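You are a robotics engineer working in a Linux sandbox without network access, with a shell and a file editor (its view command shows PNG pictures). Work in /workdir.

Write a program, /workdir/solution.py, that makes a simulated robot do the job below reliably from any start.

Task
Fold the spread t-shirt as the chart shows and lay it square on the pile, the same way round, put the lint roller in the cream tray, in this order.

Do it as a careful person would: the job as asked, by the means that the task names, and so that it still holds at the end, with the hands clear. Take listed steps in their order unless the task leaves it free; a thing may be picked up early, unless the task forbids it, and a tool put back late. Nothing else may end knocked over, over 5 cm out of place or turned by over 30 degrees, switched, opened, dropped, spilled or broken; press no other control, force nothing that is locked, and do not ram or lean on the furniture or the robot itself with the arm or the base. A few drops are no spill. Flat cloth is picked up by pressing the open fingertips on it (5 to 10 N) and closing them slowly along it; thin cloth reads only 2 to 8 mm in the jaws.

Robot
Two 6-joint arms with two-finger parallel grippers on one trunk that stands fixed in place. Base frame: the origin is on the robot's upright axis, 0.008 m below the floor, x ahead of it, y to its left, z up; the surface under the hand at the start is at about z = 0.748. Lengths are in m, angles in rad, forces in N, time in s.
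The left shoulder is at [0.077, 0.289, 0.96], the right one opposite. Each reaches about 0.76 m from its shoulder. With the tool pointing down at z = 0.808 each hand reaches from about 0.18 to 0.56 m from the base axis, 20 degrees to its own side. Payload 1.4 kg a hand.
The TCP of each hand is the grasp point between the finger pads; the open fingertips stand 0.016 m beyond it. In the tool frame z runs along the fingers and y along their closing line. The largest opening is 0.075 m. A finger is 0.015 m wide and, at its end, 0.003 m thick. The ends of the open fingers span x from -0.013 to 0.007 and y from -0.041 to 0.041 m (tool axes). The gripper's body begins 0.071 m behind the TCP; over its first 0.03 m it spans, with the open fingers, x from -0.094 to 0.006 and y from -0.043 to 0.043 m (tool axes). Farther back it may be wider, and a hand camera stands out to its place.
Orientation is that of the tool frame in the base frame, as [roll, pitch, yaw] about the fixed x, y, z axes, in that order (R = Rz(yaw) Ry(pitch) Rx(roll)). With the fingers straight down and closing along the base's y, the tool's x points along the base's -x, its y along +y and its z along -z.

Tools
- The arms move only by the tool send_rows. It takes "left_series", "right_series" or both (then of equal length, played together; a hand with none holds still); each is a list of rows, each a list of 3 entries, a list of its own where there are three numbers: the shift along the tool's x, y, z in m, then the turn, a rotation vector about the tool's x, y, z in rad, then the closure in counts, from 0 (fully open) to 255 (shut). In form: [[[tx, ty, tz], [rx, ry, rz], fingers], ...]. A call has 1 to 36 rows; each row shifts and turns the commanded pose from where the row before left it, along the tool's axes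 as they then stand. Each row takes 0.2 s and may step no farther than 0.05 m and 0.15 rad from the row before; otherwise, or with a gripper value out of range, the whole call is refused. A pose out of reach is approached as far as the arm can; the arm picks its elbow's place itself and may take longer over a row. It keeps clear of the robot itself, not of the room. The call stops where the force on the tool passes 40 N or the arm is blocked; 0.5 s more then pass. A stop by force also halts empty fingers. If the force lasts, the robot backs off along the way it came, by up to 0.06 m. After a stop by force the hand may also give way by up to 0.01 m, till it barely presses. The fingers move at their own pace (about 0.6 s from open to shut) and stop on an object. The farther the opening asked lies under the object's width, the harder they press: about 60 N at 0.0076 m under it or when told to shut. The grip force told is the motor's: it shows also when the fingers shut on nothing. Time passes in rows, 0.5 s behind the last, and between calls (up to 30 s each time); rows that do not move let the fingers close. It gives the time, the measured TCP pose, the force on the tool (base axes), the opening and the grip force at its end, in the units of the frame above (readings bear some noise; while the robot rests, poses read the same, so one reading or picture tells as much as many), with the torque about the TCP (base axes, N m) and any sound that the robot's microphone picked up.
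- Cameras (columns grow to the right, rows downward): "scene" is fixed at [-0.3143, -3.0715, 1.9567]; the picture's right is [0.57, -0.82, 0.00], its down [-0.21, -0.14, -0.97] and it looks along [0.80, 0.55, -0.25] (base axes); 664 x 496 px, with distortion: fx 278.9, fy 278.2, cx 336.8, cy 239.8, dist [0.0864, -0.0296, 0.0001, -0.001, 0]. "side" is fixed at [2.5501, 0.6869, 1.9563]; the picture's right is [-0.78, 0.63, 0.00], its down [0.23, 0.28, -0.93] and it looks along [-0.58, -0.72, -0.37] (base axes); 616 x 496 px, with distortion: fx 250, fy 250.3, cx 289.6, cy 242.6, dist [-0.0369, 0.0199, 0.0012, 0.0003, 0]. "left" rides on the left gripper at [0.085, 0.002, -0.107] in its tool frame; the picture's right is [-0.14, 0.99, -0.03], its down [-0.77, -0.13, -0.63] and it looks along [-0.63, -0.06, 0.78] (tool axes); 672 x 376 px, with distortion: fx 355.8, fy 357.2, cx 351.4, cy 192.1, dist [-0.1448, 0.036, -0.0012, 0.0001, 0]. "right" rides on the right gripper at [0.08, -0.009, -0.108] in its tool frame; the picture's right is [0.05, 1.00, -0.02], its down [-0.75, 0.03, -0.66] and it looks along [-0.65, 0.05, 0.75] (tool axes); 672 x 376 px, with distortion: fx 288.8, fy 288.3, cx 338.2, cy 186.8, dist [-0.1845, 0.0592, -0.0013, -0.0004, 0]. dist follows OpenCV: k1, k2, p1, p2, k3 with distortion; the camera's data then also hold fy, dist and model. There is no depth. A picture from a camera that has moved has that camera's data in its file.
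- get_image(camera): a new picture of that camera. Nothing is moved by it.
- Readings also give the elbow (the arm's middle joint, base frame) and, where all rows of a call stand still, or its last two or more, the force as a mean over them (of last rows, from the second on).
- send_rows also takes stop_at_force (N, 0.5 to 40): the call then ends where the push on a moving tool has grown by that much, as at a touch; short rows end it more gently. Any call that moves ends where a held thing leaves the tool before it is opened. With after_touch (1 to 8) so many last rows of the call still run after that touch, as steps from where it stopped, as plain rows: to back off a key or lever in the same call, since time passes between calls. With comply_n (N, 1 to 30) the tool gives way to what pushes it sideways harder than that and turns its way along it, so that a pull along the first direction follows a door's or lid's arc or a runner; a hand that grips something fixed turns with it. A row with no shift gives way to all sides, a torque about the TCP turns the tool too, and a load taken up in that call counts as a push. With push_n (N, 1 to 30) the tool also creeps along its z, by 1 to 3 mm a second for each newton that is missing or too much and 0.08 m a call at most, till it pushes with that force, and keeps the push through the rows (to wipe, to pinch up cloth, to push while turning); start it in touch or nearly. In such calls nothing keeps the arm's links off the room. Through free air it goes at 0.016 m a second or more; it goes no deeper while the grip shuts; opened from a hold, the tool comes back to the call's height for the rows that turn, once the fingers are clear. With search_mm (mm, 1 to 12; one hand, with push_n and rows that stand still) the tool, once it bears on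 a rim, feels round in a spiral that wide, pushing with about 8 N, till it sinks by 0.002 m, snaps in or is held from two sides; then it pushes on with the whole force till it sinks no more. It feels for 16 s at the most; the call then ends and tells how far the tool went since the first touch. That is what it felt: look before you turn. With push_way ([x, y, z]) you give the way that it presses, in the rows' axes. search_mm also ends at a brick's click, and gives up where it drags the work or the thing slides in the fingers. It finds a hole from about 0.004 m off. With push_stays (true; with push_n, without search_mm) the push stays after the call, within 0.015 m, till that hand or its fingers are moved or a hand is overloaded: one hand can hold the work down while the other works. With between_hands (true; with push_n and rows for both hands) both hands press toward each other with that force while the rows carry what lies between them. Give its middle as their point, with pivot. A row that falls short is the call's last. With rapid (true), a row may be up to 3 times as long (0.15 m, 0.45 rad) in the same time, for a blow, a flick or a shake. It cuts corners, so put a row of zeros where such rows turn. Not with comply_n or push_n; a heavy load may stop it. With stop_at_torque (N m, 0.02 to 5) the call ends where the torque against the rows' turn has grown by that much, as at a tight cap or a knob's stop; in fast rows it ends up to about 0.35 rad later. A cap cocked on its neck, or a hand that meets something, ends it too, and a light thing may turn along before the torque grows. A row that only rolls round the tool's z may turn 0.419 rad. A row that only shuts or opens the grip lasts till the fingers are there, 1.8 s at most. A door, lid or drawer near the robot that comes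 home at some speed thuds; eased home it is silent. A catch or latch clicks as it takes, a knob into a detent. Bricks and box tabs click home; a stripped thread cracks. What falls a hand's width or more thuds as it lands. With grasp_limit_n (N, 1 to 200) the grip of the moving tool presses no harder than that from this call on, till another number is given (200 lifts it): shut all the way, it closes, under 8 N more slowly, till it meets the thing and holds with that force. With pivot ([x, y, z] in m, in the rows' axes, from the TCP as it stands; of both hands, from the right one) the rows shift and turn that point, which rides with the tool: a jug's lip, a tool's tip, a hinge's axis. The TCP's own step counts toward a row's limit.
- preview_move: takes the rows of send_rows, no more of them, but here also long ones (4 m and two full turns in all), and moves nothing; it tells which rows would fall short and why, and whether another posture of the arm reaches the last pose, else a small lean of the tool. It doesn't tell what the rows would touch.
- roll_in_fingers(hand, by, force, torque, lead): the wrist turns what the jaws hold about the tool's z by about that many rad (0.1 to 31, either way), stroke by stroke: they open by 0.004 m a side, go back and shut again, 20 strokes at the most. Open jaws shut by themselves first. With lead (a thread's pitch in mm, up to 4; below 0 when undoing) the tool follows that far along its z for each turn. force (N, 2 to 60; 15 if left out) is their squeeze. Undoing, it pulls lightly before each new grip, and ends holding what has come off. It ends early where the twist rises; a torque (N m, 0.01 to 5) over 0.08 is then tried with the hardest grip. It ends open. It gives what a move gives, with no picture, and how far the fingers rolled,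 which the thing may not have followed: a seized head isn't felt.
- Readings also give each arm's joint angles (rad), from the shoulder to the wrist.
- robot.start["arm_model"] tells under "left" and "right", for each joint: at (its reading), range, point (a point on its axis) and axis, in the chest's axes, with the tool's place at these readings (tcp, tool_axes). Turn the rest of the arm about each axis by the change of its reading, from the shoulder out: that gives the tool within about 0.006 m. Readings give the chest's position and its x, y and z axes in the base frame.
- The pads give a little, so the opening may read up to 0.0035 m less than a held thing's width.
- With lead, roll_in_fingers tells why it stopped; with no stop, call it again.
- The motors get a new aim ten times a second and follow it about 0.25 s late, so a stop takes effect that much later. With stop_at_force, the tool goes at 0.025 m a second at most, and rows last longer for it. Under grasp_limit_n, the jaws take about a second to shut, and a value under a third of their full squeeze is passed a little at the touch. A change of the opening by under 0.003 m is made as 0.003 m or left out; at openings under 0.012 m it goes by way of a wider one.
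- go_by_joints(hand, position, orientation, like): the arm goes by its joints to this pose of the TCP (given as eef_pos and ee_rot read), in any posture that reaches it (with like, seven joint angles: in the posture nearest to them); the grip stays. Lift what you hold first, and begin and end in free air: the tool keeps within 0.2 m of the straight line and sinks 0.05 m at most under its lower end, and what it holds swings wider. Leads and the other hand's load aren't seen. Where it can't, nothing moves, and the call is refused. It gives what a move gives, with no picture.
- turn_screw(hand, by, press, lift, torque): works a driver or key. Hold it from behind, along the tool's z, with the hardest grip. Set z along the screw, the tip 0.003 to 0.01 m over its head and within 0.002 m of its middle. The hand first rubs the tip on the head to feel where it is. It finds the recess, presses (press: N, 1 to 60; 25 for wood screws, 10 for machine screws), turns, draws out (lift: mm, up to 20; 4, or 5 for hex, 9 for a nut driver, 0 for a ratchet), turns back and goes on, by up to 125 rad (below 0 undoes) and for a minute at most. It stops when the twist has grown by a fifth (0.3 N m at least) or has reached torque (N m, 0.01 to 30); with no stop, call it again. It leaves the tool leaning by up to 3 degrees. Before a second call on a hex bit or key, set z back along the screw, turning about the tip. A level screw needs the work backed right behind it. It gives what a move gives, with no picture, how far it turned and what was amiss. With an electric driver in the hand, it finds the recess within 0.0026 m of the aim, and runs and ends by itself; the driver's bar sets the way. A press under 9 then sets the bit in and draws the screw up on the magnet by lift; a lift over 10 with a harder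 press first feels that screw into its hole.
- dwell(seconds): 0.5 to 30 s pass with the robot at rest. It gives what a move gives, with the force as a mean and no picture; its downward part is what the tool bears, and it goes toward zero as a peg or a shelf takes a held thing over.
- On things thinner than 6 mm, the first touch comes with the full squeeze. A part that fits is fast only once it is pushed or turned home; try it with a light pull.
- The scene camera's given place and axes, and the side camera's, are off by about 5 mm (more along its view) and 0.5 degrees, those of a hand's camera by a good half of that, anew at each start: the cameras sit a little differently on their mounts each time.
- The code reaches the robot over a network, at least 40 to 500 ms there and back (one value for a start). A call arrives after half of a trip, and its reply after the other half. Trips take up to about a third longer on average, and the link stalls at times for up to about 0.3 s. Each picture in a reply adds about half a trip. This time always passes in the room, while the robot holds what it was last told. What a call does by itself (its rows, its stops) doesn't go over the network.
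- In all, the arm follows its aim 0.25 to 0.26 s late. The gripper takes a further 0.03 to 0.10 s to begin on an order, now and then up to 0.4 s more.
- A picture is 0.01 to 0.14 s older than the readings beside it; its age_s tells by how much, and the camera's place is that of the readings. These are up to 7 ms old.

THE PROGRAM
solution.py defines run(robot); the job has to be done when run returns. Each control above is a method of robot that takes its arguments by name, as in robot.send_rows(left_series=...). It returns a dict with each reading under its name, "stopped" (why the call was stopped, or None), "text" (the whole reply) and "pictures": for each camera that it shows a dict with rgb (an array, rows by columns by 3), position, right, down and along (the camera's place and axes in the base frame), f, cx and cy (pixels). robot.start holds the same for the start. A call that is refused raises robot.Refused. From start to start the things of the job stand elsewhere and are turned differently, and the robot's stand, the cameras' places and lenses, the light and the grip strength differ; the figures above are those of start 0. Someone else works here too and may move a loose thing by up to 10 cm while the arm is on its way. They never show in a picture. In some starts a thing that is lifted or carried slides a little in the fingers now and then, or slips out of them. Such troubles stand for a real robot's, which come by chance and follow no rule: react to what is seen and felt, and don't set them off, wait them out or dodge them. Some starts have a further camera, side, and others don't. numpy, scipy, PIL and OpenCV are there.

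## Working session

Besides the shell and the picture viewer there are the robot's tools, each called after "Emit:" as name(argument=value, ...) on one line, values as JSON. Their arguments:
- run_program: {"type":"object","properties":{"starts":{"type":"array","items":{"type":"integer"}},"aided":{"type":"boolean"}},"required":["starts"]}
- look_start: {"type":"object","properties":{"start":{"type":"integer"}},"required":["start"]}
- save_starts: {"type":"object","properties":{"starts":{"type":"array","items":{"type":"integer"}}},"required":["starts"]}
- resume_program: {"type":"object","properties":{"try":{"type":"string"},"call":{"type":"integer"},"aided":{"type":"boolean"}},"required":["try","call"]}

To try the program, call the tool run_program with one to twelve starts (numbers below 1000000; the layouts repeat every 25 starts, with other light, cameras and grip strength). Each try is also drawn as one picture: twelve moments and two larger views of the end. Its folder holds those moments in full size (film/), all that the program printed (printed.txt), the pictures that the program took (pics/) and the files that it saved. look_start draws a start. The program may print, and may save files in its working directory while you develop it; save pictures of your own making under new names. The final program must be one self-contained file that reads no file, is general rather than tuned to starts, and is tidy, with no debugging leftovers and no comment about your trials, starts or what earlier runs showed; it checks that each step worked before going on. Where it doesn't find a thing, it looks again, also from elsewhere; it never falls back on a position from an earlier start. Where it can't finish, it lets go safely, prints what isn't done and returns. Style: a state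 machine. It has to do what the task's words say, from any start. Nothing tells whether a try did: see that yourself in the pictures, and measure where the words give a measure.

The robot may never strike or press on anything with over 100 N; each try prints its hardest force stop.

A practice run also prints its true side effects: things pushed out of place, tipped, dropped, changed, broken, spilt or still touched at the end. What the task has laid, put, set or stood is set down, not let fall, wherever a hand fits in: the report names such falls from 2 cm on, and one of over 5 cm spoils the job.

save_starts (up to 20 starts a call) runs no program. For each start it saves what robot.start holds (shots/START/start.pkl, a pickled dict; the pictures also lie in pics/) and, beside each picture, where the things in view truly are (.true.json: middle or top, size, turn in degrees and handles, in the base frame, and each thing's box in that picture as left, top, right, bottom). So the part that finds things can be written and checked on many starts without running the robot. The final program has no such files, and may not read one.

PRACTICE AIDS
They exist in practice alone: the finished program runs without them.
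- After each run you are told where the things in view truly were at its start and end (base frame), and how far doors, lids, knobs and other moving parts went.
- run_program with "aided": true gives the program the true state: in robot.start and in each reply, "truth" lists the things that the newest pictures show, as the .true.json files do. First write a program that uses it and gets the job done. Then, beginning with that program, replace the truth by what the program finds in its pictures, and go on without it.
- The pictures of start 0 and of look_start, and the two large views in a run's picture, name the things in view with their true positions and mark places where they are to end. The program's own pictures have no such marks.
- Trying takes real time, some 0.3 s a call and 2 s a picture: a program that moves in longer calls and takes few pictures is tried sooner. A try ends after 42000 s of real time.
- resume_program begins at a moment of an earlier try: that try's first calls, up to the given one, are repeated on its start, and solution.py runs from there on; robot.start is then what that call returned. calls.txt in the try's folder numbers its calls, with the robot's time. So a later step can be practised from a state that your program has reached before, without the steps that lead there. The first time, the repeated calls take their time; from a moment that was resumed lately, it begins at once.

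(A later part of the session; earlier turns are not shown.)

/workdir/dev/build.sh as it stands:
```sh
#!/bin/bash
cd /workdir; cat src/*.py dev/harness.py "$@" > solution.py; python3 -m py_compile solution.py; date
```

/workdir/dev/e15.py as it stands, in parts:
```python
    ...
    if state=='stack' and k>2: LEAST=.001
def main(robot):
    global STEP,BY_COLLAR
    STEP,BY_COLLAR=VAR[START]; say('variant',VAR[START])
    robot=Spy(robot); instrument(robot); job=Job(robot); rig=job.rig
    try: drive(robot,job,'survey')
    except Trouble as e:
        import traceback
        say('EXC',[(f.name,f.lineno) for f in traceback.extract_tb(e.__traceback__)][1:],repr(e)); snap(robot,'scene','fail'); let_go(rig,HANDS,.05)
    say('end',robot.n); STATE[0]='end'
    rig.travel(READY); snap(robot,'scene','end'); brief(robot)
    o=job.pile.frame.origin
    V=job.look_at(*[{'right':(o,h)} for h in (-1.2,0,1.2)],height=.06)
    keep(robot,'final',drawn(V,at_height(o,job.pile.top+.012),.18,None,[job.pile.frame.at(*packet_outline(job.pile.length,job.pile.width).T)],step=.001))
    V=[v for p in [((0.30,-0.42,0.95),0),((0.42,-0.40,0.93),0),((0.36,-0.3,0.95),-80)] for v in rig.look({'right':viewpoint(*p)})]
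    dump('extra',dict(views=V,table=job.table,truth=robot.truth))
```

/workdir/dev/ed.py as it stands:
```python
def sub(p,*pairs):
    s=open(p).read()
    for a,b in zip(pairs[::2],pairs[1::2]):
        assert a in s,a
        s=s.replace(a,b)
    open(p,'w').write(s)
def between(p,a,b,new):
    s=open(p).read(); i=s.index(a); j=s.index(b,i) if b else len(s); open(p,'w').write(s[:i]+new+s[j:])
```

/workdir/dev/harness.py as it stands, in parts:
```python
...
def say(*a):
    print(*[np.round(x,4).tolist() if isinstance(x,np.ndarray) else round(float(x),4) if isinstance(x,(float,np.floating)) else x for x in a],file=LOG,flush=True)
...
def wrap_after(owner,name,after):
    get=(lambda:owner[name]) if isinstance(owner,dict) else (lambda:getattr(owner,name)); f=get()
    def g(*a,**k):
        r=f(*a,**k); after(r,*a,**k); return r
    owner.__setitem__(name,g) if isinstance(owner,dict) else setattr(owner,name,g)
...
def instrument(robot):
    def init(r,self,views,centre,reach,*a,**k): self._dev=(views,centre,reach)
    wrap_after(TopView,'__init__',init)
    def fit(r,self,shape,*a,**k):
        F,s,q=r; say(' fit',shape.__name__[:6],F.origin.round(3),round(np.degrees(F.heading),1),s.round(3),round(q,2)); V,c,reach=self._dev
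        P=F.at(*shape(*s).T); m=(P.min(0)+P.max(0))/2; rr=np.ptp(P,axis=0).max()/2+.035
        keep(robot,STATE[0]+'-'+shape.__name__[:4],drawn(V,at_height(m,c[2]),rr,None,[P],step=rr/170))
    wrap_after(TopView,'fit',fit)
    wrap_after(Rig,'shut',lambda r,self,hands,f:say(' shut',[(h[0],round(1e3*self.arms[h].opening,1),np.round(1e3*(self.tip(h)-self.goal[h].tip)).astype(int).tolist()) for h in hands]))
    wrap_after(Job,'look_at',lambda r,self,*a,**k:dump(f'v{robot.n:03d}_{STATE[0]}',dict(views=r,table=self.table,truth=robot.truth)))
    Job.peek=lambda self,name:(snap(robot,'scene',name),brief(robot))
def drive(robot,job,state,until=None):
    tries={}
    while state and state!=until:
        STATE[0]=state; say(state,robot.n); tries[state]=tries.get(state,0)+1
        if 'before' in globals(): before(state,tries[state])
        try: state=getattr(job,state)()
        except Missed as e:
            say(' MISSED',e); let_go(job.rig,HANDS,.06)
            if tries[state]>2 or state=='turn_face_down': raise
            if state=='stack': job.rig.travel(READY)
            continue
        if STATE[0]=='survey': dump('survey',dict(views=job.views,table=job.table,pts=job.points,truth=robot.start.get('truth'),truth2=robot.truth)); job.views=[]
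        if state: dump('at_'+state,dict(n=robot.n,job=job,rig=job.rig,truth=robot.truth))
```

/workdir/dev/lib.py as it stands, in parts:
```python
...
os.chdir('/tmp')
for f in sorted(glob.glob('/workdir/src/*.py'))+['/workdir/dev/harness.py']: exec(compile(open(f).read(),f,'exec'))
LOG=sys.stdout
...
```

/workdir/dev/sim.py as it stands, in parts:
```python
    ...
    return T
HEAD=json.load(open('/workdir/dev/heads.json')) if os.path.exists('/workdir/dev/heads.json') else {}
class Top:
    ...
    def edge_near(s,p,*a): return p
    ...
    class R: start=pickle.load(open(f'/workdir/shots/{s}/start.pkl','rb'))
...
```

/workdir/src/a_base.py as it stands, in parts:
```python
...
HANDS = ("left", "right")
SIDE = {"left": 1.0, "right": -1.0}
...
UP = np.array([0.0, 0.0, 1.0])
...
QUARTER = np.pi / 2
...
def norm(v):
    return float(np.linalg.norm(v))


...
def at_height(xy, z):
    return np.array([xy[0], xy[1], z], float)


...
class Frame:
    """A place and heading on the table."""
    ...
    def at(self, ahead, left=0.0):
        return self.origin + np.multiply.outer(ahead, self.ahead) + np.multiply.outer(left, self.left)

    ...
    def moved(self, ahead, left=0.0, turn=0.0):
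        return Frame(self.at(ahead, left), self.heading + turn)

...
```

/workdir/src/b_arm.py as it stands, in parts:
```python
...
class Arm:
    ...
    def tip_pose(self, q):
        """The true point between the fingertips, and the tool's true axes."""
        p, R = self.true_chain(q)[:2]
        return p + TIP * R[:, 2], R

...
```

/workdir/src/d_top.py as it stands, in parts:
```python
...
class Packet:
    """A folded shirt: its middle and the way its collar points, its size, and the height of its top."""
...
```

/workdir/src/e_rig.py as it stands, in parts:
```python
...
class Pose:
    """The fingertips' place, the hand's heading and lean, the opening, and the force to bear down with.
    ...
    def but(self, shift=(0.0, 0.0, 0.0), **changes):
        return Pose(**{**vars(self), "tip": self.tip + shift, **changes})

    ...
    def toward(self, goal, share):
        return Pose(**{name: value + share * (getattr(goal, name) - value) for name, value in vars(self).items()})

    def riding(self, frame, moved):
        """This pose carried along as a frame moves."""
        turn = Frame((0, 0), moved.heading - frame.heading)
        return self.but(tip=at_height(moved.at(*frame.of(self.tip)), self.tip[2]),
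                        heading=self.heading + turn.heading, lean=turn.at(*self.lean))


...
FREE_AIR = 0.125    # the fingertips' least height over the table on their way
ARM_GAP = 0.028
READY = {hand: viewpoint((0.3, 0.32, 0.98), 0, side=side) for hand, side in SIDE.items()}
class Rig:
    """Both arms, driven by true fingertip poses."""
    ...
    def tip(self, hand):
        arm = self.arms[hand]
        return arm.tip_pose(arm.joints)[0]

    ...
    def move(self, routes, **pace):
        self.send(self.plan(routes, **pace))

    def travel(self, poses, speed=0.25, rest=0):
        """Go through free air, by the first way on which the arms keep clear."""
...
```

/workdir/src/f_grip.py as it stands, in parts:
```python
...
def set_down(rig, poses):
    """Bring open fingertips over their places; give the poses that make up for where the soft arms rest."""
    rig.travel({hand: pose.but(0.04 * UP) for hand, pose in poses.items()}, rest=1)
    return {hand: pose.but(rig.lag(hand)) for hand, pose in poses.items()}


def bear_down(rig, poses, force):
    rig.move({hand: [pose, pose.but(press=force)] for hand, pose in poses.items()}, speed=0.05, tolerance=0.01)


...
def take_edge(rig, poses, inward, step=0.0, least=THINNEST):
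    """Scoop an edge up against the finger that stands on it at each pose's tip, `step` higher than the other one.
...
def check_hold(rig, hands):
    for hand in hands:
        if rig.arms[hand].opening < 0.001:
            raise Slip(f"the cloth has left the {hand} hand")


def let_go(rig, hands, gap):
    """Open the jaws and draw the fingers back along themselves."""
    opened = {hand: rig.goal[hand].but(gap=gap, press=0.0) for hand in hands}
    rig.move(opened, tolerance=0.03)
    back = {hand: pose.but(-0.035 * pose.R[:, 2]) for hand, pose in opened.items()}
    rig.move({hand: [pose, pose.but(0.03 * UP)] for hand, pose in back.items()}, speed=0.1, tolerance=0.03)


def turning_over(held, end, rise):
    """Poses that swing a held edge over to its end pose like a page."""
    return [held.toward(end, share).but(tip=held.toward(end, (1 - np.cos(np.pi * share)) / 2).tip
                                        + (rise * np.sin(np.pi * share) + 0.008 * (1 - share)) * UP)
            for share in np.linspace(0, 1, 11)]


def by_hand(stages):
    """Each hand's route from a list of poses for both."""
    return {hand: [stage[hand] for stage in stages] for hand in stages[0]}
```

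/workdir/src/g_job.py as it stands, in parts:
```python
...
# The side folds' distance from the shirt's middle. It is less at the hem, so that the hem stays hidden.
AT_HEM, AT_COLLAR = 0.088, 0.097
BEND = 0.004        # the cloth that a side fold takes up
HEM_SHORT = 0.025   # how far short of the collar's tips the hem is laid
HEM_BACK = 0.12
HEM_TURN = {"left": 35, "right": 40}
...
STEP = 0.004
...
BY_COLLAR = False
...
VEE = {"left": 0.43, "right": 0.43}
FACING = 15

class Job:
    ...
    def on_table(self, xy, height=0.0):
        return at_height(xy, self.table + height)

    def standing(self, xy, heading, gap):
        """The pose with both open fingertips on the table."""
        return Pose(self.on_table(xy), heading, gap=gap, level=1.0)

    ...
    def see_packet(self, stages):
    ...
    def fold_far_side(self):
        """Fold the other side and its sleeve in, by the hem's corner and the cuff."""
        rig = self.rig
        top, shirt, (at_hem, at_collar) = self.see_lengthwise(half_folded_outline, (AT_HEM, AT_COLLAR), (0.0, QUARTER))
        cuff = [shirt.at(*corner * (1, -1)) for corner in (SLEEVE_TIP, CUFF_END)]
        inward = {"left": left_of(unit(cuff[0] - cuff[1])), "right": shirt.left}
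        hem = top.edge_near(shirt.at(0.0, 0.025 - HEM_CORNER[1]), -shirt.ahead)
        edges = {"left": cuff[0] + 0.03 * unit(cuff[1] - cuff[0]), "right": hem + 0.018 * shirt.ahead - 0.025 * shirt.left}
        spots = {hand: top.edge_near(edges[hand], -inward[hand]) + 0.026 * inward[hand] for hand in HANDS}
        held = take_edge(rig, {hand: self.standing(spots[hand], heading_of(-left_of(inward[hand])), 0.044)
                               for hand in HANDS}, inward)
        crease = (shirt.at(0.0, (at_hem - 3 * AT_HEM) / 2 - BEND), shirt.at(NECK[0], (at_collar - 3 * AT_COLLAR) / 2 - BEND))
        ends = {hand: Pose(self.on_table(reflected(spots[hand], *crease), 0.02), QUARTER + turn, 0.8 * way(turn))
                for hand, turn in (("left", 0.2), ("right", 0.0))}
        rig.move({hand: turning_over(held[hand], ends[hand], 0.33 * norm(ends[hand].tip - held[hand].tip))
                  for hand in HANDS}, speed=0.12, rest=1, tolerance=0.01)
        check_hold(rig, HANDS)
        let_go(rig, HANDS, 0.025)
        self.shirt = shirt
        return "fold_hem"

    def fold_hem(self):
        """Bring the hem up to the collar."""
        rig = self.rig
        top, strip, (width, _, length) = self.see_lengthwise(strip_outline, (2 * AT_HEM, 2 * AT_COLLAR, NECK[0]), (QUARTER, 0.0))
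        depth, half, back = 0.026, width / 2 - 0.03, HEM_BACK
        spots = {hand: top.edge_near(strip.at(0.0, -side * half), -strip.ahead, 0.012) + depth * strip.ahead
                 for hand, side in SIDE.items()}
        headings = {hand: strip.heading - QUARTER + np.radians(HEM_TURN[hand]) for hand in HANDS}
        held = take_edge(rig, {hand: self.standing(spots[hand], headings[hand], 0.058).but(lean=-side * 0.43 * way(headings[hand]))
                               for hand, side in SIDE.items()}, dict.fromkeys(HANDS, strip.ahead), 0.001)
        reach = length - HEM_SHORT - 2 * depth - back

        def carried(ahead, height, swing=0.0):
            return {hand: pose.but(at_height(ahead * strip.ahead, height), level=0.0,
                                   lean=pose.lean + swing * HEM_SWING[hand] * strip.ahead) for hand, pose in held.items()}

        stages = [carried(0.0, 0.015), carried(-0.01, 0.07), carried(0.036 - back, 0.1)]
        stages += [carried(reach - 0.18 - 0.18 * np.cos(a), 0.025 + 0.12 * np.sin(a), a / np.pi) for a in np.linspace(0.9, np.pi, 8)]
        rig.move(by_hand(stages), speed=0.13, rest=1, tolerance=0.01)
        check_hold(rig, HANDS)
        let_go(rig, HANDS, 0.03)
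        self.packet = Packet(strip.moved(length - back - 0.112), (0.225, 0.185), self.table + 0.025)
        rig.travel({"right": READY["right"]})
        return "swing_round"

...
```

View /tmp/a.png

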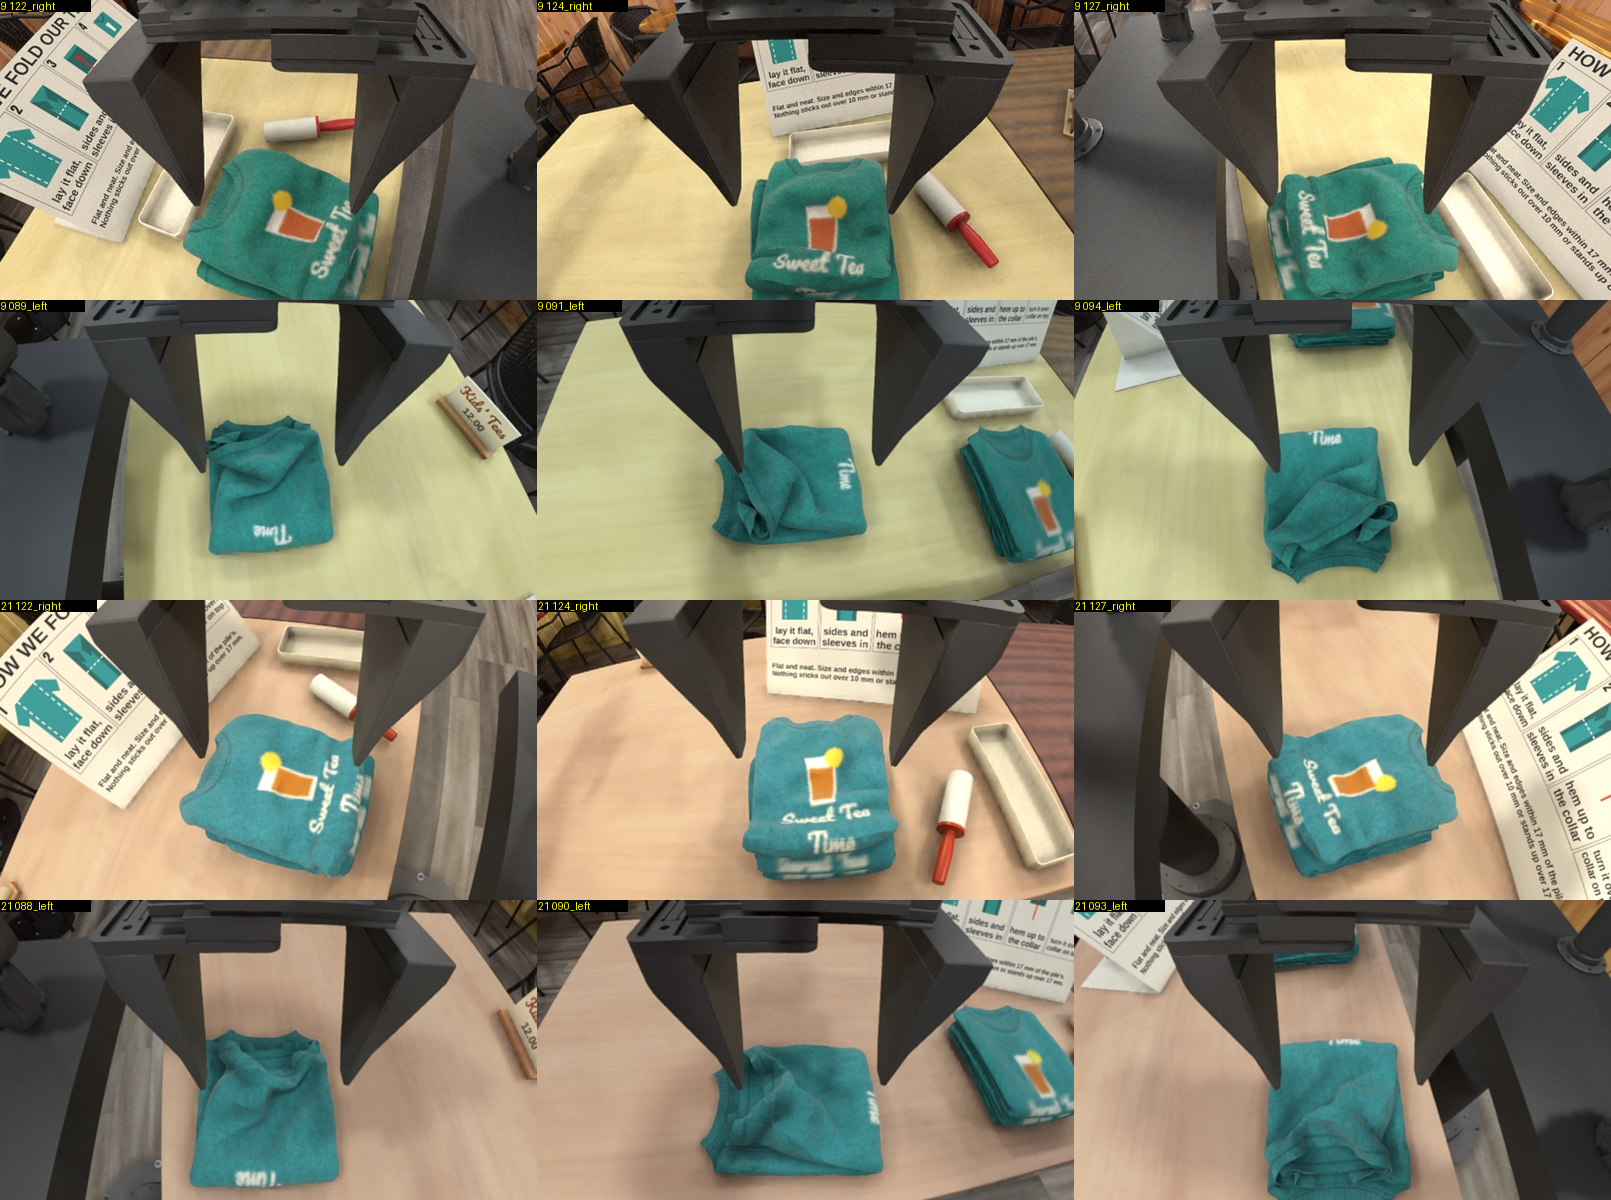

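```bash
cd /workdir && cp -r src old/src4 && grep -h '!!' runs/025_start2[03]/log.txt | cut -c1-400; cat > /tmp/p.py <<'EOF'
import sys; sys.path.insert(0,'/workdir/dev')
from ed import *
between('src/g_job.py','        depth, half, back = 0.026',None,'''        if FLAT:
            depth, heading, back = COLLAR_DEPTH, strip.heading - QUARTER, 0.05
            spot = top.edge_near(strip.at(length - 0.008), strip.ahead, 0.012) - depth * strip.ahead
            rig.travel({"right": READY["right"]})
            held = take_edge(rig, {"left": self.standing(spot, heading, depth + 0.018)}, {"left": -strip.ahead}, 0.001, 0.0005)["left"]
            held = held.but(at_height(back * strip.ahead, 0.005), level=0.0)
            end = Pose(self.on_table(strip.at(back + depth + 0.008 - 0.015), 0.03), heading, 0.8 * strip.ahead)
            rig.move({"left": turning_over(held, end, HEM_RISE)}, speed=0.13, rest=1)
            let_go(rig, ["left"], 0.02)
            self.packet = Packet(strip.moved(back + 0.1, turn=-np.pi), (0.225, 0.185), self.table + 0.025)
            return "swing_round"
        depth, heading = 0.028, strip.heading - QUARTER
        spot = top.edge_near(strip.origin, -strip.ahead, 0.012) + depth * strip.ahead
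        rig.travel({"right": READY["right"]})
        held = take_edge(rig, {"left": self.standing(spot, heading, 0.046)}, {"left": strip.ahead}, 0.001)
        end = Pose(self.on_table(strip.at(length - HEM_SHORT - depth), 0.03), heading, -0.9 * strip.ahead)
        rig.move({"left": turning_over(held["left"], end, HEM_RISE)}, speed=0.13, rest=1)
        check_hold(rig, ["left"])
        let_go(rig, ["left"], 0.03)
        self.packet = Packet(strip.moved(length - 0.112), (0.225, 0.185), self.table + 0.025)
        return "swing_round"

    def swing_round(self):
        """Slide the packet round under the left hand till both hands can take it."""
        rig = self.rig
        self.see_packet([{"left": (self.packet.frame.origin, heading)} for heading in (1.2, 0.0, -QUARTER)])
        lying, handy = self.packet.frame, Frame((self.near + 0.12, 0.11), np.radians(5 if FLAT else 180 + FACING))
        bear_down(rig, set_down(rig, {"left": self.standing(lying.origin, np.radians(-75), 0.07).but(0.004 * UP)}), 4.0)
        rig.move({"left": [rig.goal["left"].riding(lying, lying.toward(handy, share)) for share in np.linspace(0.1, 1, 10)]},
                 speed=0.1, tolerance=0.01)
        let_go(rig, ["left"], 0.07)
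        self.packet.frame = handy
        return "carry" if FLAT else "stack"

    def carry(self):
        """Lift the packet by its sides and lay it on the pile."""
        rig, pile = self.rig, self.pile
        middle = self.packet.frame.origin
        self.see_packet([{"left": (middle + (dx, 0), heading)} for dx, heading in ((0.04, 1.2), (0.04, -QUARTER), (-0.02, -0.2))])
        packet = self.packet
        half, forward = packet.width / 2 - 0.04, packet.length / 2 - FROM_COLLAR

        def pair(frame, z, vee=0.0, spread=0.0, gap=0.0):
            return {hand: Pose(at_height(frame.at(0.0, side * (half + spread)), z), frame.heading,
                               0.2 * frame.ahead - side * vee * frame.left, gap, level=float(gap > 0))
                    for hand, side in SIDE.items()}

        grip = packet.frame.moved(forward)
        held = take_edge(rig, pair(grip, self.table, gap=0.068), {hand: -side * grip.left for hand, side in SIDE.items()}, STEP, LEAST)
        half = norm(held["left"].tip - held["right"].tip) / 2
        there = pile.frame.moved(forward)
        stages = [pair(grip, self.table + 0.02, 0.3), pair(grip.moved(-0.02), self.table + 0.1, 0.5), pair(grip.moved(-0.03), self.table + 0.22, 0.5)]
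        stages += [pair(grip.moved(-0.03).toward(there.moved(-0.1), share), pile.top + 0.17, 0.5) for share in (0.33, 0.67, 1.0)]
        rig.move(by_hand(stages), speed=0.13, tolerance=0.01)
        self.peek("hang")
        laying = [(-0.09, 0.12, 0.5), (-0.045, 0.07, 0.6), (-0.015, 0.035, 0.75), (0.0, 0.02, 0.8)]
        rig.move(by_hand([pair(there.moved(ahead), pile.top + height, vee, 0.008) for ahead, height, vee in laying]), speed=0.1, tolerance=0.01)
        check_hold(rig, HANDS)
        let_go(rig, HANDS, 0.025)
        return None

    def stack(self):
        """Lift the packet by one end, and lay it on the pile with its other face up."""
        rig, pile = self.rig, self.pile
        middle = self.packet.frame.origin
        top = self.see_packet([{"left": (middle + (dx, 0), heading)} for dx, heading in ((0.04, 1.2), (-0.02, -0.2), (0.04, -QUARTER))])
        packet = self.packet
        facing = packet.frame.moved(0.0, turn=-np.pi)
        depth, half = 0.045, packet.width / 2 - 0.028

        def pair(frame, z, back=0.0, gap=0.0):
            return {hand: Pose(at_height(frame.at(0.0, side * half), z), frame.heading - QUARTER,
                               back * frame.ahead - side * 0.43 * frame.left, gap, level=float(gap > 0))
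                    for hand, side in SIDE.items()}

        grip = facing.moved(packet.length / 2 - depth)
        take_edge(rig, pair(grip, self.table, gap=0.072), dict.fromkeys(HANDS, -facing.ahead), STEP, LEAST)
        lifting = [(0.0, 0.02), (0.015, 0.09), (0.06, 0.17), (0.08, 0.28)]
        stages = [pair(grip.moved(-back), self.table + height) for back, height in lifting]
        laying = [(0.125, 0.225, 0.0), (0.125, 0.19, 0.0), (0.075, 0.14, 0.2), (0.0, 0.085, 0.5), (-0.05, 0.05, 0.7), (0.022 - packet.length / 2, 0.022, 0.8)]
        stages += [pair(grip.moved(-0.08).toward(pile.frame.moved(0.125), share), pile.top + 0.225) for share in (0.33, 0.67)]
        stages += [pair(pile.frame.moved(ahead), pile.top + height, back) for ahead, height, back in laying]
        rig.move(by_hand(stages[:7]), speed=0.13, tolerance=0.01)
        self.peek("hang")
        rig.move(by_hand(stages[7:]), speed=0.1, tolerance=0.01)
        check_hold(rig, HANDS)
        let_go(rig, HANDS, 0.025)
        return None
''')
between('src/g_job.py','HEM_BACK =','FACING =','''STEP = 0.005
LEAST = 0.004
FLAT = False
HEM_RISE = 0.13
COLLAR_DEPTH = 0.04
FROM_COLLAR = 0.07
''')
sub('src/g_job.py','AT_HEM, AT_COLLAR = 0.088, 0.097','AT_HEM, AT_COLLAR = 0.095, 0.102',
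 '+ 0.026 * inward[hand]','+ 0.03 * inward[hand]','inward[hand])), 0.044)','inward[hand])), 0.048)','for hand in HANDS}, inward)','for hand in HANDS}, inward, 0.001)')
sub('src/e_rig.py','ARM_GAP = 0.028','ARM_GAP = 0.032')
between('dev/harness.py',"    wrap_after(Rig,'shut'","    wrap_after(Job,'look_at'","""    shut0=Rig.shut
    def tilt(self,h): a=self.arms[h]; return round(float(np.degrees(a.tip_pose(a.joints)[1][2,1]-self.goal[h].R[2,1])),1)
    def shut(self,hands,f):
        t={h:tilt(self,h) for h in hands}; shut0(self,hands,f)
        say(' shut',*[f"{h[0]}{1e3*self.arms[h].opening:.1f}{np.round(1e3*(self.tip(h)-self.goal[h].tip)).astype(int).tolist()}t{t[h]}" for h in hands])
    Rig.shut=shut
""")
sub('dev/harness.py',"if state=='stack':","if state in('stack','carry'):")
sub('dev/e15.py',"    global STEP,BY_COLLAR\n    STEP,BY_COLLAR=","    global FLAT,HEM_RISE,COLLAR_DEPTH,FROM_COLLAR\n    FLAT,HEM_RISE,COLLAR_DEPTH,FROM_COLLAR=")
between('dev/e15.py','VAR=','def main','''VAR={1:(0,.15,0,0),5:(0,.11,0,0),7:(0,.15,0,0),9:(0,.11,0,0),21:(0,.13,0,0),6:(0,.13,0,0),
     10:(1,.15,.04,.07),12:(1,.11,.04,.1),15:(1,.15,.025,.1),20:(1,.11,.025,.07),23:(1,.13,.05,.085),8:(1,.07,.04,.085)}
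def before(state,k):
    global LEAST,STEP
    if state in('stack','carry') and k>1: STEP=.008
    if state in('stack','carry') and k>2: LEAST=.001
''')
EOF
python3 /tmp/p.py; cd dev; python3 sim.py; python3 sim.py FLAT=1;  python3 sim.py 12 FLAT=1 | sed -n '/fold_hem/,$p'; python3 sim.py 7 | tail -4
```

```text
   !! call 64 ['left hand out of reach, approached as far as the arm can: row 28 (row 28: the arm would meet the other arm; short by 0.007 m and 0.0 rad)'] {'left_series': 0.0424251, 'right_series': 0.046481}
   !! call 67 ['right hand out of reach, approached as far as the arm can: row 1 (row 1: the arm would meet the other arm; short by 0.012 m and 0.0 rad)'] {'left_series': 0.0235137, 'right_series': 0.017374}
   !! call 61 ["right hand out of reach, approached as far as the arm can: row 8 (row 8: the arm would meet the robot's body; short by 0.014 m and 0.052 rad)"] {'left_series': 0.0296284, 'right_series': 0.0492606}
   !! call 64 ["right hand out of reach, approached as far as the arm can: row 1 (row 1: the arm would meet the robot's body; short by 0.017 m and 0.0 rad)"] {'left_series': 0.0191185, 'right_series': 0.1217311}
0
bad
0 near 0.265 pile [ 0.39 -0.24] -27 t 142 jump 0.43 cpu 3 ok
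0
bad
0 near 0.265 pile [ 0.39 -0.24] -27 t 140 jump 0.43 cpu 3 ok
fold_hem
  rows 8 0.42 l [0.4   0.312 0.978] h90 [  0. -11.] m0 r [ 0.372 -0.032  0.966] h90 [ 7. -3.] m0
  rows 9 0.22 l [0.326 0.364 0.973] h-0 [-7.  1.] m0 r [0.313 0.028 0.967] h-0 [-3.  8.] m0
  rows 7 0.18 r [ 0.3  -0.32  0.98] h-0 [ 0. -0.] m0
  rows 6 0.15 l [0.36  0.435 0.785] h0 [-0. -1.] m0
  rows 7 0.03 l [0.36  0.435 0.745] h0 [-0. -1.] m0
  rows 3 0.01 l [0.36  0.422 0.745] h-0 [-0. -2.] m0
  rows 28 0.10 l [0.36  0.1   0.774] h-1 [ 4. 41.] m0
  rows 1 0.00 l [0.36  0.1   0.774] h-1 [ 4. 41.] m0
  rows 4 0.05 l [0.36  0.075 0.828] h-3 [10. 35.] m0
swing_round
  rows 10 0.13 l [0.34  0.116 0.979] h69 [ -4. -11.] m0
  rows 8 0.20 l [0.291 0.172 0.975] h0 [-8. -1.] m0
  rows 9 0.22 l [0.36  0.222 0.979] h-90 [-0. 11.] m0
  rows 6 0.15 l [0.36  0.167 0.788] h-75 [-0.  0.] m0
  rows 6 0.03 l [0.36  0.167 0.748] h-75 [-0.  0.] m0
  rows 20 0.08 l [0.385 0.11  0.748] h20 [-0. -0.] m0
  rows 2 0.00 l [0.385 0.11  0.748] h20 [-0. -0.] m0
  rows 4 0.05 l [0.385 0.11  0.813] h20 [0. 0.] m0
carry
  rows 8 0.21 l [0.405 0.059 0.979] h69 [ -4. -11.] m0
  rows 14 0.23 l [0.411 0.174 0.976] h-90 [4. 9.] m0
  rows 8 0.23 l [0.293 0.131 0.973] h-11 [-7. -0.] m0
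  rows 11 0.27 l [0.42  0.2   0.787] h5 [12. -3.] m0 r [0.435 0.028 0.787] h5 [11.  5.] m0
  rows 7 0.03 l [0.42  0.2   0.747] h5 [12. -3.] m0 r [0.435 0.028 0.747] h5 [11.  5.] m0
  rows 4 0.02 l [0.421 0.181 0.747] h5 [12. -8.] m0 r [0.433 0.046 0.747] h5 [11. 10.] m0
  rows 27 0.10 l [ 0.337 -0.155  0.964] h14 [ 18. -25.] m0 r [ 0.369 -0.287  0.964] h14 [ 4. 31.] m0
  rows 12 0.11 l [ 0.432 -0.123  0.814] h14 [ 22. -42.] m0 r [ 0.468 -0.271  0.814] h14 [ 0. 47.] m0
  rows 2 0.00 l [ 0.432 -0.123  0.814] h14 [ 22. -42.] m0 r [ 0.468 -0.271  0.814] h14 [ 0. 47.] m0
  rows 4 0.08 l [ 0.42  -0.1    0.868] h14 [ 22. -42.] m0 r [ 0.468 -0.296  0.868] h14 [ 0. 47.] m0
12 near 0.265 pile [ 0.41 -0.21] 14 t 139 jump 0.42 cpu 2 ok
  rows 18 0.17 l [ 0.223 -0.237  0.823] h-78 [  9. -20.] m3 r [ 0.23  -0.366  0.822] h-79 [24. 32.] m1
  rows 2 0.00 l [ 0.223 -0.237  0.823] h-78 [  9. -20.] m3 r [ 0.23  -0.366  0.822] h-79 [24. 32.] m1
  rows 4 0.26 l [ 0.199 -0.225  0.874] h-89 [ 22. -31.] m4 r [ 0.207 -0.381  0.873] h-79 [33. 34.] m2
7 near 0.265 pile [ 0.32 -0.3 ] 4 t 142 jump 0.43 cpu 3 ok
```

```bash
cd /workdir && dev/build.sh dev/e15.py
```

```text
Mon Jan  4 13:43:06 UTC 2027
```

Emit:
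run_program(starts=[1,5,7,9,21,6,10,12,15,20,23,8], aided=true)

```text
start 1: the program ran to its end; ended at 215 s after 107 calls; force stops 0; side effects: none; picture: runs/026_start1/film.png
truly, at the start (base frame, m): teal t-shirt middle [0.557, 0.176, 0.748], its own corners (two of the hem, then the upper outer ends) [[0.33, 0.348, 0.747], [0.322, 0.015, 0.748], [0.666, -0.078, 0.748], [0.673, 0.425, 0.747]], the middle of its top edge [0.76, 0.172, 0.747], 100% lying open; lint roller middle [0.457, -0.43, 0.764], turned -65.0 degrees; tee tray top [0.639, -0.344, 0.75], turned -94.0 degrees; folded teal t-shirt middle [0.457, -0.232, 0.795]; folded teal t-shirt middle [0.451, -0.231, 0.775]; folded teal t-shirt middle [0.457, -0.237, 0.755]; cream tray middle [0.639, -0.344, 0.76], turned -94.0 degrees
truly, at the end (base frame, m): teal t-shirt middle [0.432, -0.225, 0.818], its own corners (two of the hem, then the upper outer ends) [[0.459, -0.199, 0.817], [0.498, -0.286, 0.811], [0.485, -0.194, 0.835], [0.475, -0.261, 0.822]], the middle of its top edge [0.548, -0.244, 0.807], 28% lying open; lint roller middle [0.457, -0.43, 0.764], turned -65.0 degrees; tee tray top [0.639, -0.344, 0.75], turned -94.0 degrees; folded teal t-shirt middle [0.455, -0.232, 0.794]; folded teal t-shirt middle [0.451, -0.231, 0.774]; folded teal t-shirt middle [0.457, -0.237, 0.755]; cream tray middle [0.639, -0.344, 0.76], turned -94.0 degrees

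start 5: the program ran to its end; ended at 213 s after 107 calls; force stops 0; side effects: none; picture: runs/026_start5/film.png
truly, at the start (base frame, m): teal t-shirt middle [0.49, 0.142, 0.749], its own corners (two of the hem, then the upper outer ends) [[0.261, 0.313, 0.748], [0.255, -0.02, 0.749], [0.6, -0.113, 0.749], [0.609, 0.392, 0.749]], the middle of its top edge [0.693, 0.138, 0.748], 100% lying open; lint roller middle [0.351, -0.447, 0.766], turned -79.0 degrees; tee tray top [0.564, -0.332, 0.751], turned -77.0 degrees; folded teal t-shirt middle [0.357, -0.245, 0.796]; folded teal t-shirt middle [0.351, -0.245, 0.776]; folded teal t-shirt middle [0.358, -0.25, 0.756]; cream tray middle [0.564, -0.332, 0.762], turned -77.0 degrees
truly, at the end (base frame, m): teal t-shirt middle [0.35, -0.236, 0.819], its own corners (two of the hem, then the upper outer ends) [[0.4, -0.191, 0.821], [0.464, -0.301, 0.81], [0.42, -0.191, 0.819], [0.382, -0.277, 0.819]], the middle of its top edge [0.461, -0.19, 0.808], 30% lying open; lint roller middle [0.351, -0.447, 0.766], turned -79.0 degrees; tee tray top [0.564, -0.332, 0.751], turned -77.0 degrees; folded teal t-shirt middle [0.355, -0.245, 0.795]; folded teal t-shirt middle [0.35, -0.245, 0.775]; folded teal t-shirt middle [0.358, -0.25, 0.756]; cream tray middle [0.564, -0.332, 0.762], turned -77.0 degrees; folding chart middle [0.769, -0.246, 0.879], turned -88.0 degrees

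start 7: the program ran to its end; ended at 211 s after 110 calls; force stops 0; side effects: none; picture: runs/026_start7/film.png
truly, at the start (base frame, m): teal t-shirt middle [0.518, 0.146, 0.751], its own corners (two of the hem, then the upper outer ends) [[0.326, 0.356, 0.751], [0.258, 0.03, 0.751], [0.579, -0.125, 0.752], [0.682, 0.369, 0.752]], the middle of its top edge [0.717, 0.104, 0.751], 100% lying open; lint roller middle [0.306, -0.452, 0.769], turned -91.0 degrees; tee tray top [0.497, -0.365, 0.753], turned -107.0 degrees; folded teal t-shirt middle [0.315, -0.295, 0.799]; folded teal t-shirt middle [0.309, -0.294, 0.778]; folded teal t-shirt middle [0.316, -0.299, 0.759]; cream tray middle [0.497, -0.365, 0.764], turned -107.0 degrees; folding chart middle [0.721, -0.283, 0.882], turned -94.0 degrees
truly, at the end (base frame, m): teal t-shirt middle [0.283, -0.298, 0.821], its own corners (two of the hem, then the upper outer ends) [[0.347, -0.229, 0.834], [0.354, -0.378, 0.819], [0.329, -0.259, 0.836], [0.346, -0.331, 0.816]], the middle of its top edge [0.396, -0.305, 0.811], 27% lying open; lint roller middle [0.306, -0.452, 0.769], turned -91.0 degrees; tee tray top [0.497, -0.365, 0.753], turned -107.0 degrees; folded teal t-shirt middle [0.314, -0.294, 0.797]; folded teal t-shirt middle [0.308, -0.294, 0.778]; folded teal t-shirt middle [0.315, -0.299, 0.758]; cream tray middle [0.497, -0.365, 0.764], turned -107.0 degrees; folding chart middle [0.721, -0.283, 0.882], turned -94.0 degrees

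start 9: the program ran to its end; ended at 224 s after 107 calls; force stops 0; side effects: none; picture: runs/026_start9/film.png
truly, at the start (base frame, m): teal t-shirt middle [0.546, 0.305, 0.743], its own corners (two of the hem, then the upper outer ends) [[0.269, 0.373, 0.743], [0.393, 0.064, 0.743], [0.746, 0.113, 0.744], [0.559, 0.582, 0.744]], the middle of its top edge [0.735, 0.38, 0.743], 100% lying open; lint roller middle [0.473, -0.338, 0.761], turned -66.0 degrees; tee tray top [0.641, -0.193, 0.745], turned -84.0 degrees; small pepper jelly jar middle [0.422, -0.666, 0.77], turned -110.0 degrees; small fig jam jar middle [0.503, -0.643, 0.77], turned -22.0 degrees; folded teal t-shirt middle [0.435, -0.149, 0.791]; folded teal t-shirt middle [0.429, -0.148, 0.77]; folded teal t-shirt middle [0.436, -0.153, 0.751]; small chow chow jar middle [0.402, -0.8, 0.77], turned -89.0 degrees
truly, at the end (base frame, m): teal t-shirt middle [0.411, -0.138, 0.814], its own corners (two of the hem, then the upper outer ends) [[0.453, -0.082, 0.805], [0.473, -0.162, 0.81], [0.456, -0.078, 0.815], [0.476, -0.171, 0.811]], the middle of its top edge [0.537, -0.124, 0.802], 30% lying open; lint roller middle [0.473, -0.338, 0.761], turned -66.0 degrees; tee tray top [0.641, -0.193, 0.745], turned -84.0 degrees; folded teal t-shirt middle [0.429, -0.148, 0.788]; folded teal t-shirt middle [0.428, -0.148, 0.769]; folded teal t-shirt middle [0.435, -0.153, 0.75]; cream tray middle [0.641, -0.193, 0.756], turned -84.0 degrees; small fig jam jar middle [0.503, -0.643, 0.77], turned -22.0 degrees; small pepper jelly jar middle [0.422, -0.666, 0.77], turned -110.0 degrees

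start 21: the program ran to its end; ended at 223 s after 107 calls; force stops 0; side effects: none; picture: runs/026_start21/film.png
truly, at the start (base frame, m): teal t-shirt middle [0.562, 0.276, 0.749], its own corners (two of the hem, then the upper outer ends) [[0.294, 0.375, 0.749], [0.383, 0.054, 0.749], [0.739, 0.063, 0.75], [0.604, 0.55, 0.75]], the middle of its top edge [0.757, 0.33, 0.749], 100% lying open; lint roller middle [0.386, -0.342, 0.765], turned -112.0 degrees; tee tray top [0.443, -0.468, 0.751], turned 8.0 degrees; folded teal t-shirt middle [0.432, -0.163, 0.797]; folded teal t-shirt middle [0.427, -0.163, 0.777]; folded teal t-shirt middle [0.433, -0.168, 0.757]; cream tray middle [0.443, -0.468, 0.762], turned 8.0 degrees; folding chart middle [0.746, -0.259, 0.88], turned -100.0 degrees
truly, at the end (base frame, m): teal t-shirt middle [0.407, -0.159, 0.818], its own corners (two of the hem, then the upper outer ends) [[0.479, -0.097, 0.813], [0.477, -0.229, 0.818], [0.468, -0.106, 0.821], [0.45, -0.182, 0.818]], the middle of its top edge [0.536, -0.147, 0.809], 31% lying open; lint roller middle [0.386, -0.342, 0.765], turned -112.0 degrees; tee tray top [0.443, -0.468, 0.751], turned 8.0 degrees; folded teal t-shirt middle [0.432, -0.163, 0.795]; folded teal t-shirt middle [0.426, -0.163, 0.776]; folded teal t-shirt middle [0.433, -0.168, 0.757]; cream tray middle [0.443, -0.468, 0.762], turned 8.0 degrees; folding chart middle [0.746, -0.259, 0.88], turned -100.0 degrees

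start 6: the program ran to its end; ended at 248 s after 107 calls; force stops 0; side effects: none; picture: runs/026_start6/film.png
truly, at the start (base frame, m): teal t-shirt middle [0.461, 0.185, 0.75], its own corners (two of the hem, then the upper outer ends) [[0.189, 0.273, 0.749], [0.291, -0.044, 0.75], [0.647, -0.02, 0.751], [0.493, 0.461, 0.751]], the middle of its top edge [0.654, 0.247, 0.749], 100% lying open; lint roller middle [0.361, -0.44, 0.767], turned -58.0 degrees; tee tray top [0.562, -0.299, 0.752], turned -87.0 degrees; folded teal t-shirt middle [0.363, -0.248, 0.797]; folded teal t-shirt middle [0.357, -0.249, 0.777]; folded teal t-shirt middle [0.365, -0.252, 0.757]; cream tray middle [0.562, -0.299, 0.764], turned -87.0 degrees; folding chart middle [0.727, -0.33, 0.88], turned -86.0 degrees
truly, at the end (base frame, m): teal t-shirt middle [0.345, -0.252, 0.821], its own corners (two of the hem, then the upper outer ends) [[0.374, -0.174, 0.814], [0.428, -0.276, 0.817], [0.39, -0.196, 0.829], [0.383, -0.27, 0.82]], the middle of its top edge [0.463, -0.209, 0.809], 29% lying open; lint roller middle [0.361, -0.44, 0.767], turned -58.0 degrees; tee tray top [0.562, -0.299, 0.752], turned -87.0 degrees; folded teal t-shirt middle [0.362, -0.248, 0.796]; folded teal t-shirt middle [0.357, -0.249, 0.776]; folded teal t-shirt middle [0.365, -0.252, 0.757]; cream tray middle [0.562, -0.299, 0.764], turned -87.0 degrees; folding chart middle [0.727, -0.33, 0.88], turned -86.0 degrees

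start 10: the program ran to its end; ended at 207 s after 107 calls; force stops 0; side effects: none; picture: runs/026_start10/film.png
truly, at the start (base frame, m): teal t-shirt middle [0.538, 0.272, 0.745], its own corners (two of the hem, then the upper outer ends) [[0.287, 0.409, 0.744], [0.328, 0.079, 0.745], [0.682, 0.036, 0.745], [0.62, 0.537, 0.745]], the middle of its top edge [0.739, 0.297, 0.744], 100% lying open; lint roller middle [0.358, -0.396, 0.761], turned -115.0 degrees; tee tray top [0.603, -0.259, 0.746], turned -71.0 degrees; folded teal t-shirt middle [0.394, -0.17, 0.792]; folded teal t-shirt middle [0.388, -0.169, 0.772]; folded teal t-shirt middle [0.394, -0.175, 0.752]; cream tray middle [0.603, -0.259, 0.757], turned -71.0 degrees
truly, at the end (base frame, m): teal t-shirt middle [0.376, -0.165, 0.815], its own corners (two of the hem, then the upper outer ends) [[0.493, -0.127, 0.816], [0.492, -0.203, 0.811], [0.397, -0.122, 0.816], [0.359, -0.166, 0.806]], the middle of its top edge [0.481, -0.162, 0.822], 27% lying open; lint roller middle [0.358, -0.396, 0.761], turned -115.0 degrees; tee tray top [0.603, -0.259, 0.746], turned -71.0 degrees; folded teal t-shirt middle [0.394, -0.17, 0.791]; folded teal t-shirt middle [0.388, -0.169, 0.771]; folded teal t-shirt middle [0.394, -0.175, 0.752]; cream tray middle [0.603, -0.259, 0.757], turned -71.0 degrees; small pepper jelly jar middle [0.392, -0.701, 0.772], turned -70.0 degrees

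start 12: the program ran to its end; ended at 251 s after 107 calls; force stops 0; side effects: none; picture: runs/026_start12/film.png
truly, at the start (base frame, m): teal t-shirt middle [0.527, 0.153, 0.746], its own corners (two of the hem, then the upper outer ends) [[0.279, 0.296, 0.746], [0.313, -0.036, 0.746], [0.666, -0.086, 0.747], [0.615, 0.416, 0.747]], the middle of its top edge [0.728, 0.174, 0.745], 100% lying open; lint roller middle [0.442, -0.466, 0.764], turned -83.0 degrees; tee tray top [0.608, -0.383, 0.748], turned -83.0 degrees; folded teal t-shirt middle [0.409, -0.207, 0.794]; folded teal t-shirt middle [0.404, -0.208, 0.773]; folded teal t-shirt middle [0.411, -0.212, 0.754]; small fig jam jar middle [0.431, -0.785, 0.773], turned -28.0 degrees; small pepper jelly jar middle [0.314, -0.851, 0.773], turned -114.0 degrees
truly, at the end (base frame, m): teal t-shirt middle [0.379, -0.213, 0.819], its own corners (two of the hem, then the upper outer ends) [[0.48, -0.137, 0.811], [0.504, -0.24, 0.812], [0.378, -0.158, 0.822], [0.325, -0.224, 0.811]], the middle of its top edge [0.463, -0.183, 0.834], 25% lying open; lint roller middle [0.442, -0.466, 0.764], turned -83.0 degrees; tee tray top [0.608, -0.383, 0.748], turned -83.0 degrees; folded teal t-shirt middle [0.41, -0.207, 0.792]; folded teal t-shirt middle [0.404, -0.208, 0.773]; folded teal t-shirt middle [0.411, -0.212, 0.753]; cream tray middle [0.608, -0.383, 0.758], turned -83.0 degrees

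start 15: the program ran to its end; ended at 222 s after 107 calls; force stops 0; side effects: none; picture: runs/026_start15/film.png
truly, at the start (base frame, m): teal t-shirt middle [0.474, 0.208, 0.747], its own corners (two of the hem, then the upper outer ends) [[0.238, 0.369, 0.746], [0.247, 0.036, 0.747], [0.595, -0.041, 0.747], [0.582, 0.464, 0.747]], the middle of its top edge [0.676, 0.214, 0.746], 100% lying open; lint roller middle [0.334, -0.424, 0.766], turned -77.0 degrees; tee tray top [0.517, -0.263, 0.748], turned -87.0 degrees; folded teal t-shirt middle [0.313, -0.245, 0.794]; folded teal t-shirt middle [0.308, -0.245, 0.774]; folded teal t-shirt middle [0.314, -0.25, 0.754]; cream tray middle [0.517, -0.263, 0.758], turned -87.0 degrees; folding chart middle [0.725, -0.288, 0.877], turned -85.0 degrees
truly, at the end (base frame, m): teal t-shirt middle [0.284, -0.244, 0.822], its own corners (two of the hem, then the upper outer ends) [[0.343, -0.18, 0.804], [0.348, -0.292, 0.804], [0.281, -0.193, 0.824], [0.252, -0.237, 0.814]], the middle of its top edge [0.389, -0.233, 0.814], 24% lying open; lint roller middle [0.334, -0.424, 0.766], turned -77.0 degrees; tee tray top [0.517, -0.263, 0.748], turned -87.0 degrees; folded teal t-shirt middle [0.314, -0.245, 0.793]; folded teal t-shirt middle [0.308, -0.245, 0.773]; folded teal t-shirt middle [0.314, -0.25, 0.754]; cream tray middle [0.517, -0.263, 0.758], turned -87.0 degrees; folding chart middle [0.725, -0.288, 0.877], turned -85.0 degrees

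start 20: the program ran to its end; ended at 224 s after 107 calls; force stops 0; side effects: none; picture: runs/026_start20/film.png
truly, at the start (base frame, m): teal t-shirt middle [0.536, 0.228, 0.744], its own corners (two of the hem, then the upper outer ends) [[0.271, 0.333, 0.743], [0.352, 0.01, 0.744], [0.706, 0.01, 0.743], [0.587, 0.5, 0.744]], the middle of its top edge [0.733, 0.276, 0.743], 100% lying open; lint roller middle [0.434, -0.417, 0.76], turned -96.0 degrees; tee tray top [0.619, -0.265, 0.746], turned -71.0 degrees; folded teal t-shirt middle [0.397, -0.181, 0.791]; folded teal t-shirt middle [0.394, -0.186, 0.771]; folded teal t-shirt middle [0.401, -0.182, 0.751]; cream tray middle [0.619, -0.265, 0.757], turned -71.0 degrees
truly, at the end (base frame, m): teal t-shirt middle [0.381, -0.195, 0.818], its own corners (two of the hem, then the upper outer ends) [[0.383, -0.067, 0.809], [0.455, -0.095, 0.814], [0.32, -0.175, 0.835], [0.384, -0.219, 0.807]], the middle of its top edge [0.417, -0.112, 0.808], 26% lying open; lint roller middle [0.434, -0.417, 0.76], turned -96.0 degrees; tee tray top [0.619, -0.265, 0.746], turned -71.0 degrees; folded teal t-shirt middle [0.397, -0.181, 0.791]; folded teal t-shirt middle [0.394, -0.186, 0.771]; folded teal t-shirt middle [0.401, -0.182, 0.751]; cream tray middle [0.619, -0.265, 0.757], turned -71.0 degrees
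solution.py:632: RuntimeWarning: invalid value encountered in divide
  return corners[side] + along * run, run[:, ::-1] * (1, -1) / np.linalg.norm(run, axis=1, keepdims=True)

start 23: the program ran to its end; ended at 239 s after 107 calls; force stops 0; side effects: none; picture: runs/026_start23/film.png
truly, at the start (base frame, m): teal t-shirt middle [0.497, 0.225, 0.741], its own corners (two of the hem, then the upper outer ends) [[0.263, 0.39, 0.741], [0.266, 0.057, 0.741], [0.613, -0.026, 0.742], [0.609, 0.479, 0.742]], the middle of its top edge [0.699, 0.227, 0.741], 100% lying open; lint roller middle [0.303, -0.471, 0.758], turned -56.0 degrees; tee tray top [0.503, -0.319, 0.743], turned -107.0 degrees; folded teal t-shirt middle [0.325, -0.228, 0.789]; folded teal t-shirt middle [0.32, -0.226, 0.768]; folded teal t-shirt middle [0.325, -0.233, 0.749]; cream tray middle [0.503, -0.319, 0.753], turned -107.0 degrees; folding chart middle [0.727, -0.327, 0.872], turned -81.0 degrees
truly, at the end (base frame, m): teal t-shirt middle [0.303, -0.22, 0.814], its own corners (two of the hem, then the upper outer ends) [[0.431, -0.192, 0.812], [0.413, -0.265, 0.802], [0.32, -0.194, 0.816], [0.29, -0.226, 0.806]], the middle of its top edge [0.405, -0.229, 0.824], 27% lying open; lint roller middle [0.303, -0.471, 0.758], turned -56.0 degrees; tee tray top [0.503, -0.319, 0.743], turned -107.0 degrees; folded teal t-shirt middle [0.326, -0.228, 0.788]; folded teal t-shirt middle [0.32, -0.226, 0.768]; folded teal t-shirt middle [0.325, -0.233, 0.749]; cream tray middle [0.503, -0.319, 0.753], turned -107.0 degrees; folding chart middle [0.727, -0.327, 0.872], turned -81.0 degrees
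solution.py:632: RuntimeWarning: invalid value encountered in divide
  return corners[side] + along * run, run[:, ::-1] * (1, -1) / np.linalg.norm(run, axis=1, keepdims=True)

start 8: the program ran to its end; ended at 213 s after 107 calls; force stops 0; side effects: none; picture: runs/026_start8/film.png
truly, at the start (base frame, m): teal t-shirt middle [0.492, 0.148, 0.743], its own corners (two of the hem, then the upper outer ends) [[0.245, 0.291, 0.743], [0.278, -0.04, 0.743], [0.63, -0.092, 0.744], [0.581, 0.41, 0.744]], the middle of its top edge [0.694, 0.168, 0.743], 100% lying open; lint roller middle [0.353, -0.529, 0.762], turned -93.0 degrees; tee tray top [0.529, -0.357, 0.745], turned -91.0 degrees; folded teal t-shirt middle [0.341, -0.313, 0.791]; folded teal t-shirt middle [0.336, -0.312, 0.77]; folded teal t-shirt middle [0.342, -0.318, 0.751]; cream tray middle [0.529, -0.357, 0.757], turned -91.0 degrees
truly, at the end (base frame, m): teal t-shirt middle [0.315, -0.315, 0.814], its own corners (two of the hem, then the upper outer ends) [[0.438, -0.247, 0.816], [0.449, -0.353, 0.813], [0.309, -0.257, 0.822], [0.252, -0.317, 0.81]], the middle of its top edge [0.417, -0.317, 0.811], 29% lying open; lint roller middle [0.353, -0.529, 0.762], turned -93.0 degrees; tee tray top [0.529, -0.357, 0.745], turned -91.0 degrees; folded teal t-shirt middle [0.341, -0.313, 0.789]; folded teal t-shirt middle [0.336, -0.312, 0.77]; folded teal t-shirt middle [0.342, -0.318, 0.751]; cream tray middle [0.529, -0.357, 0.757], turned -91.0 degrees; folding chart middle [0.738, -0.314, 0.874], turned -86.0 degrees
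```

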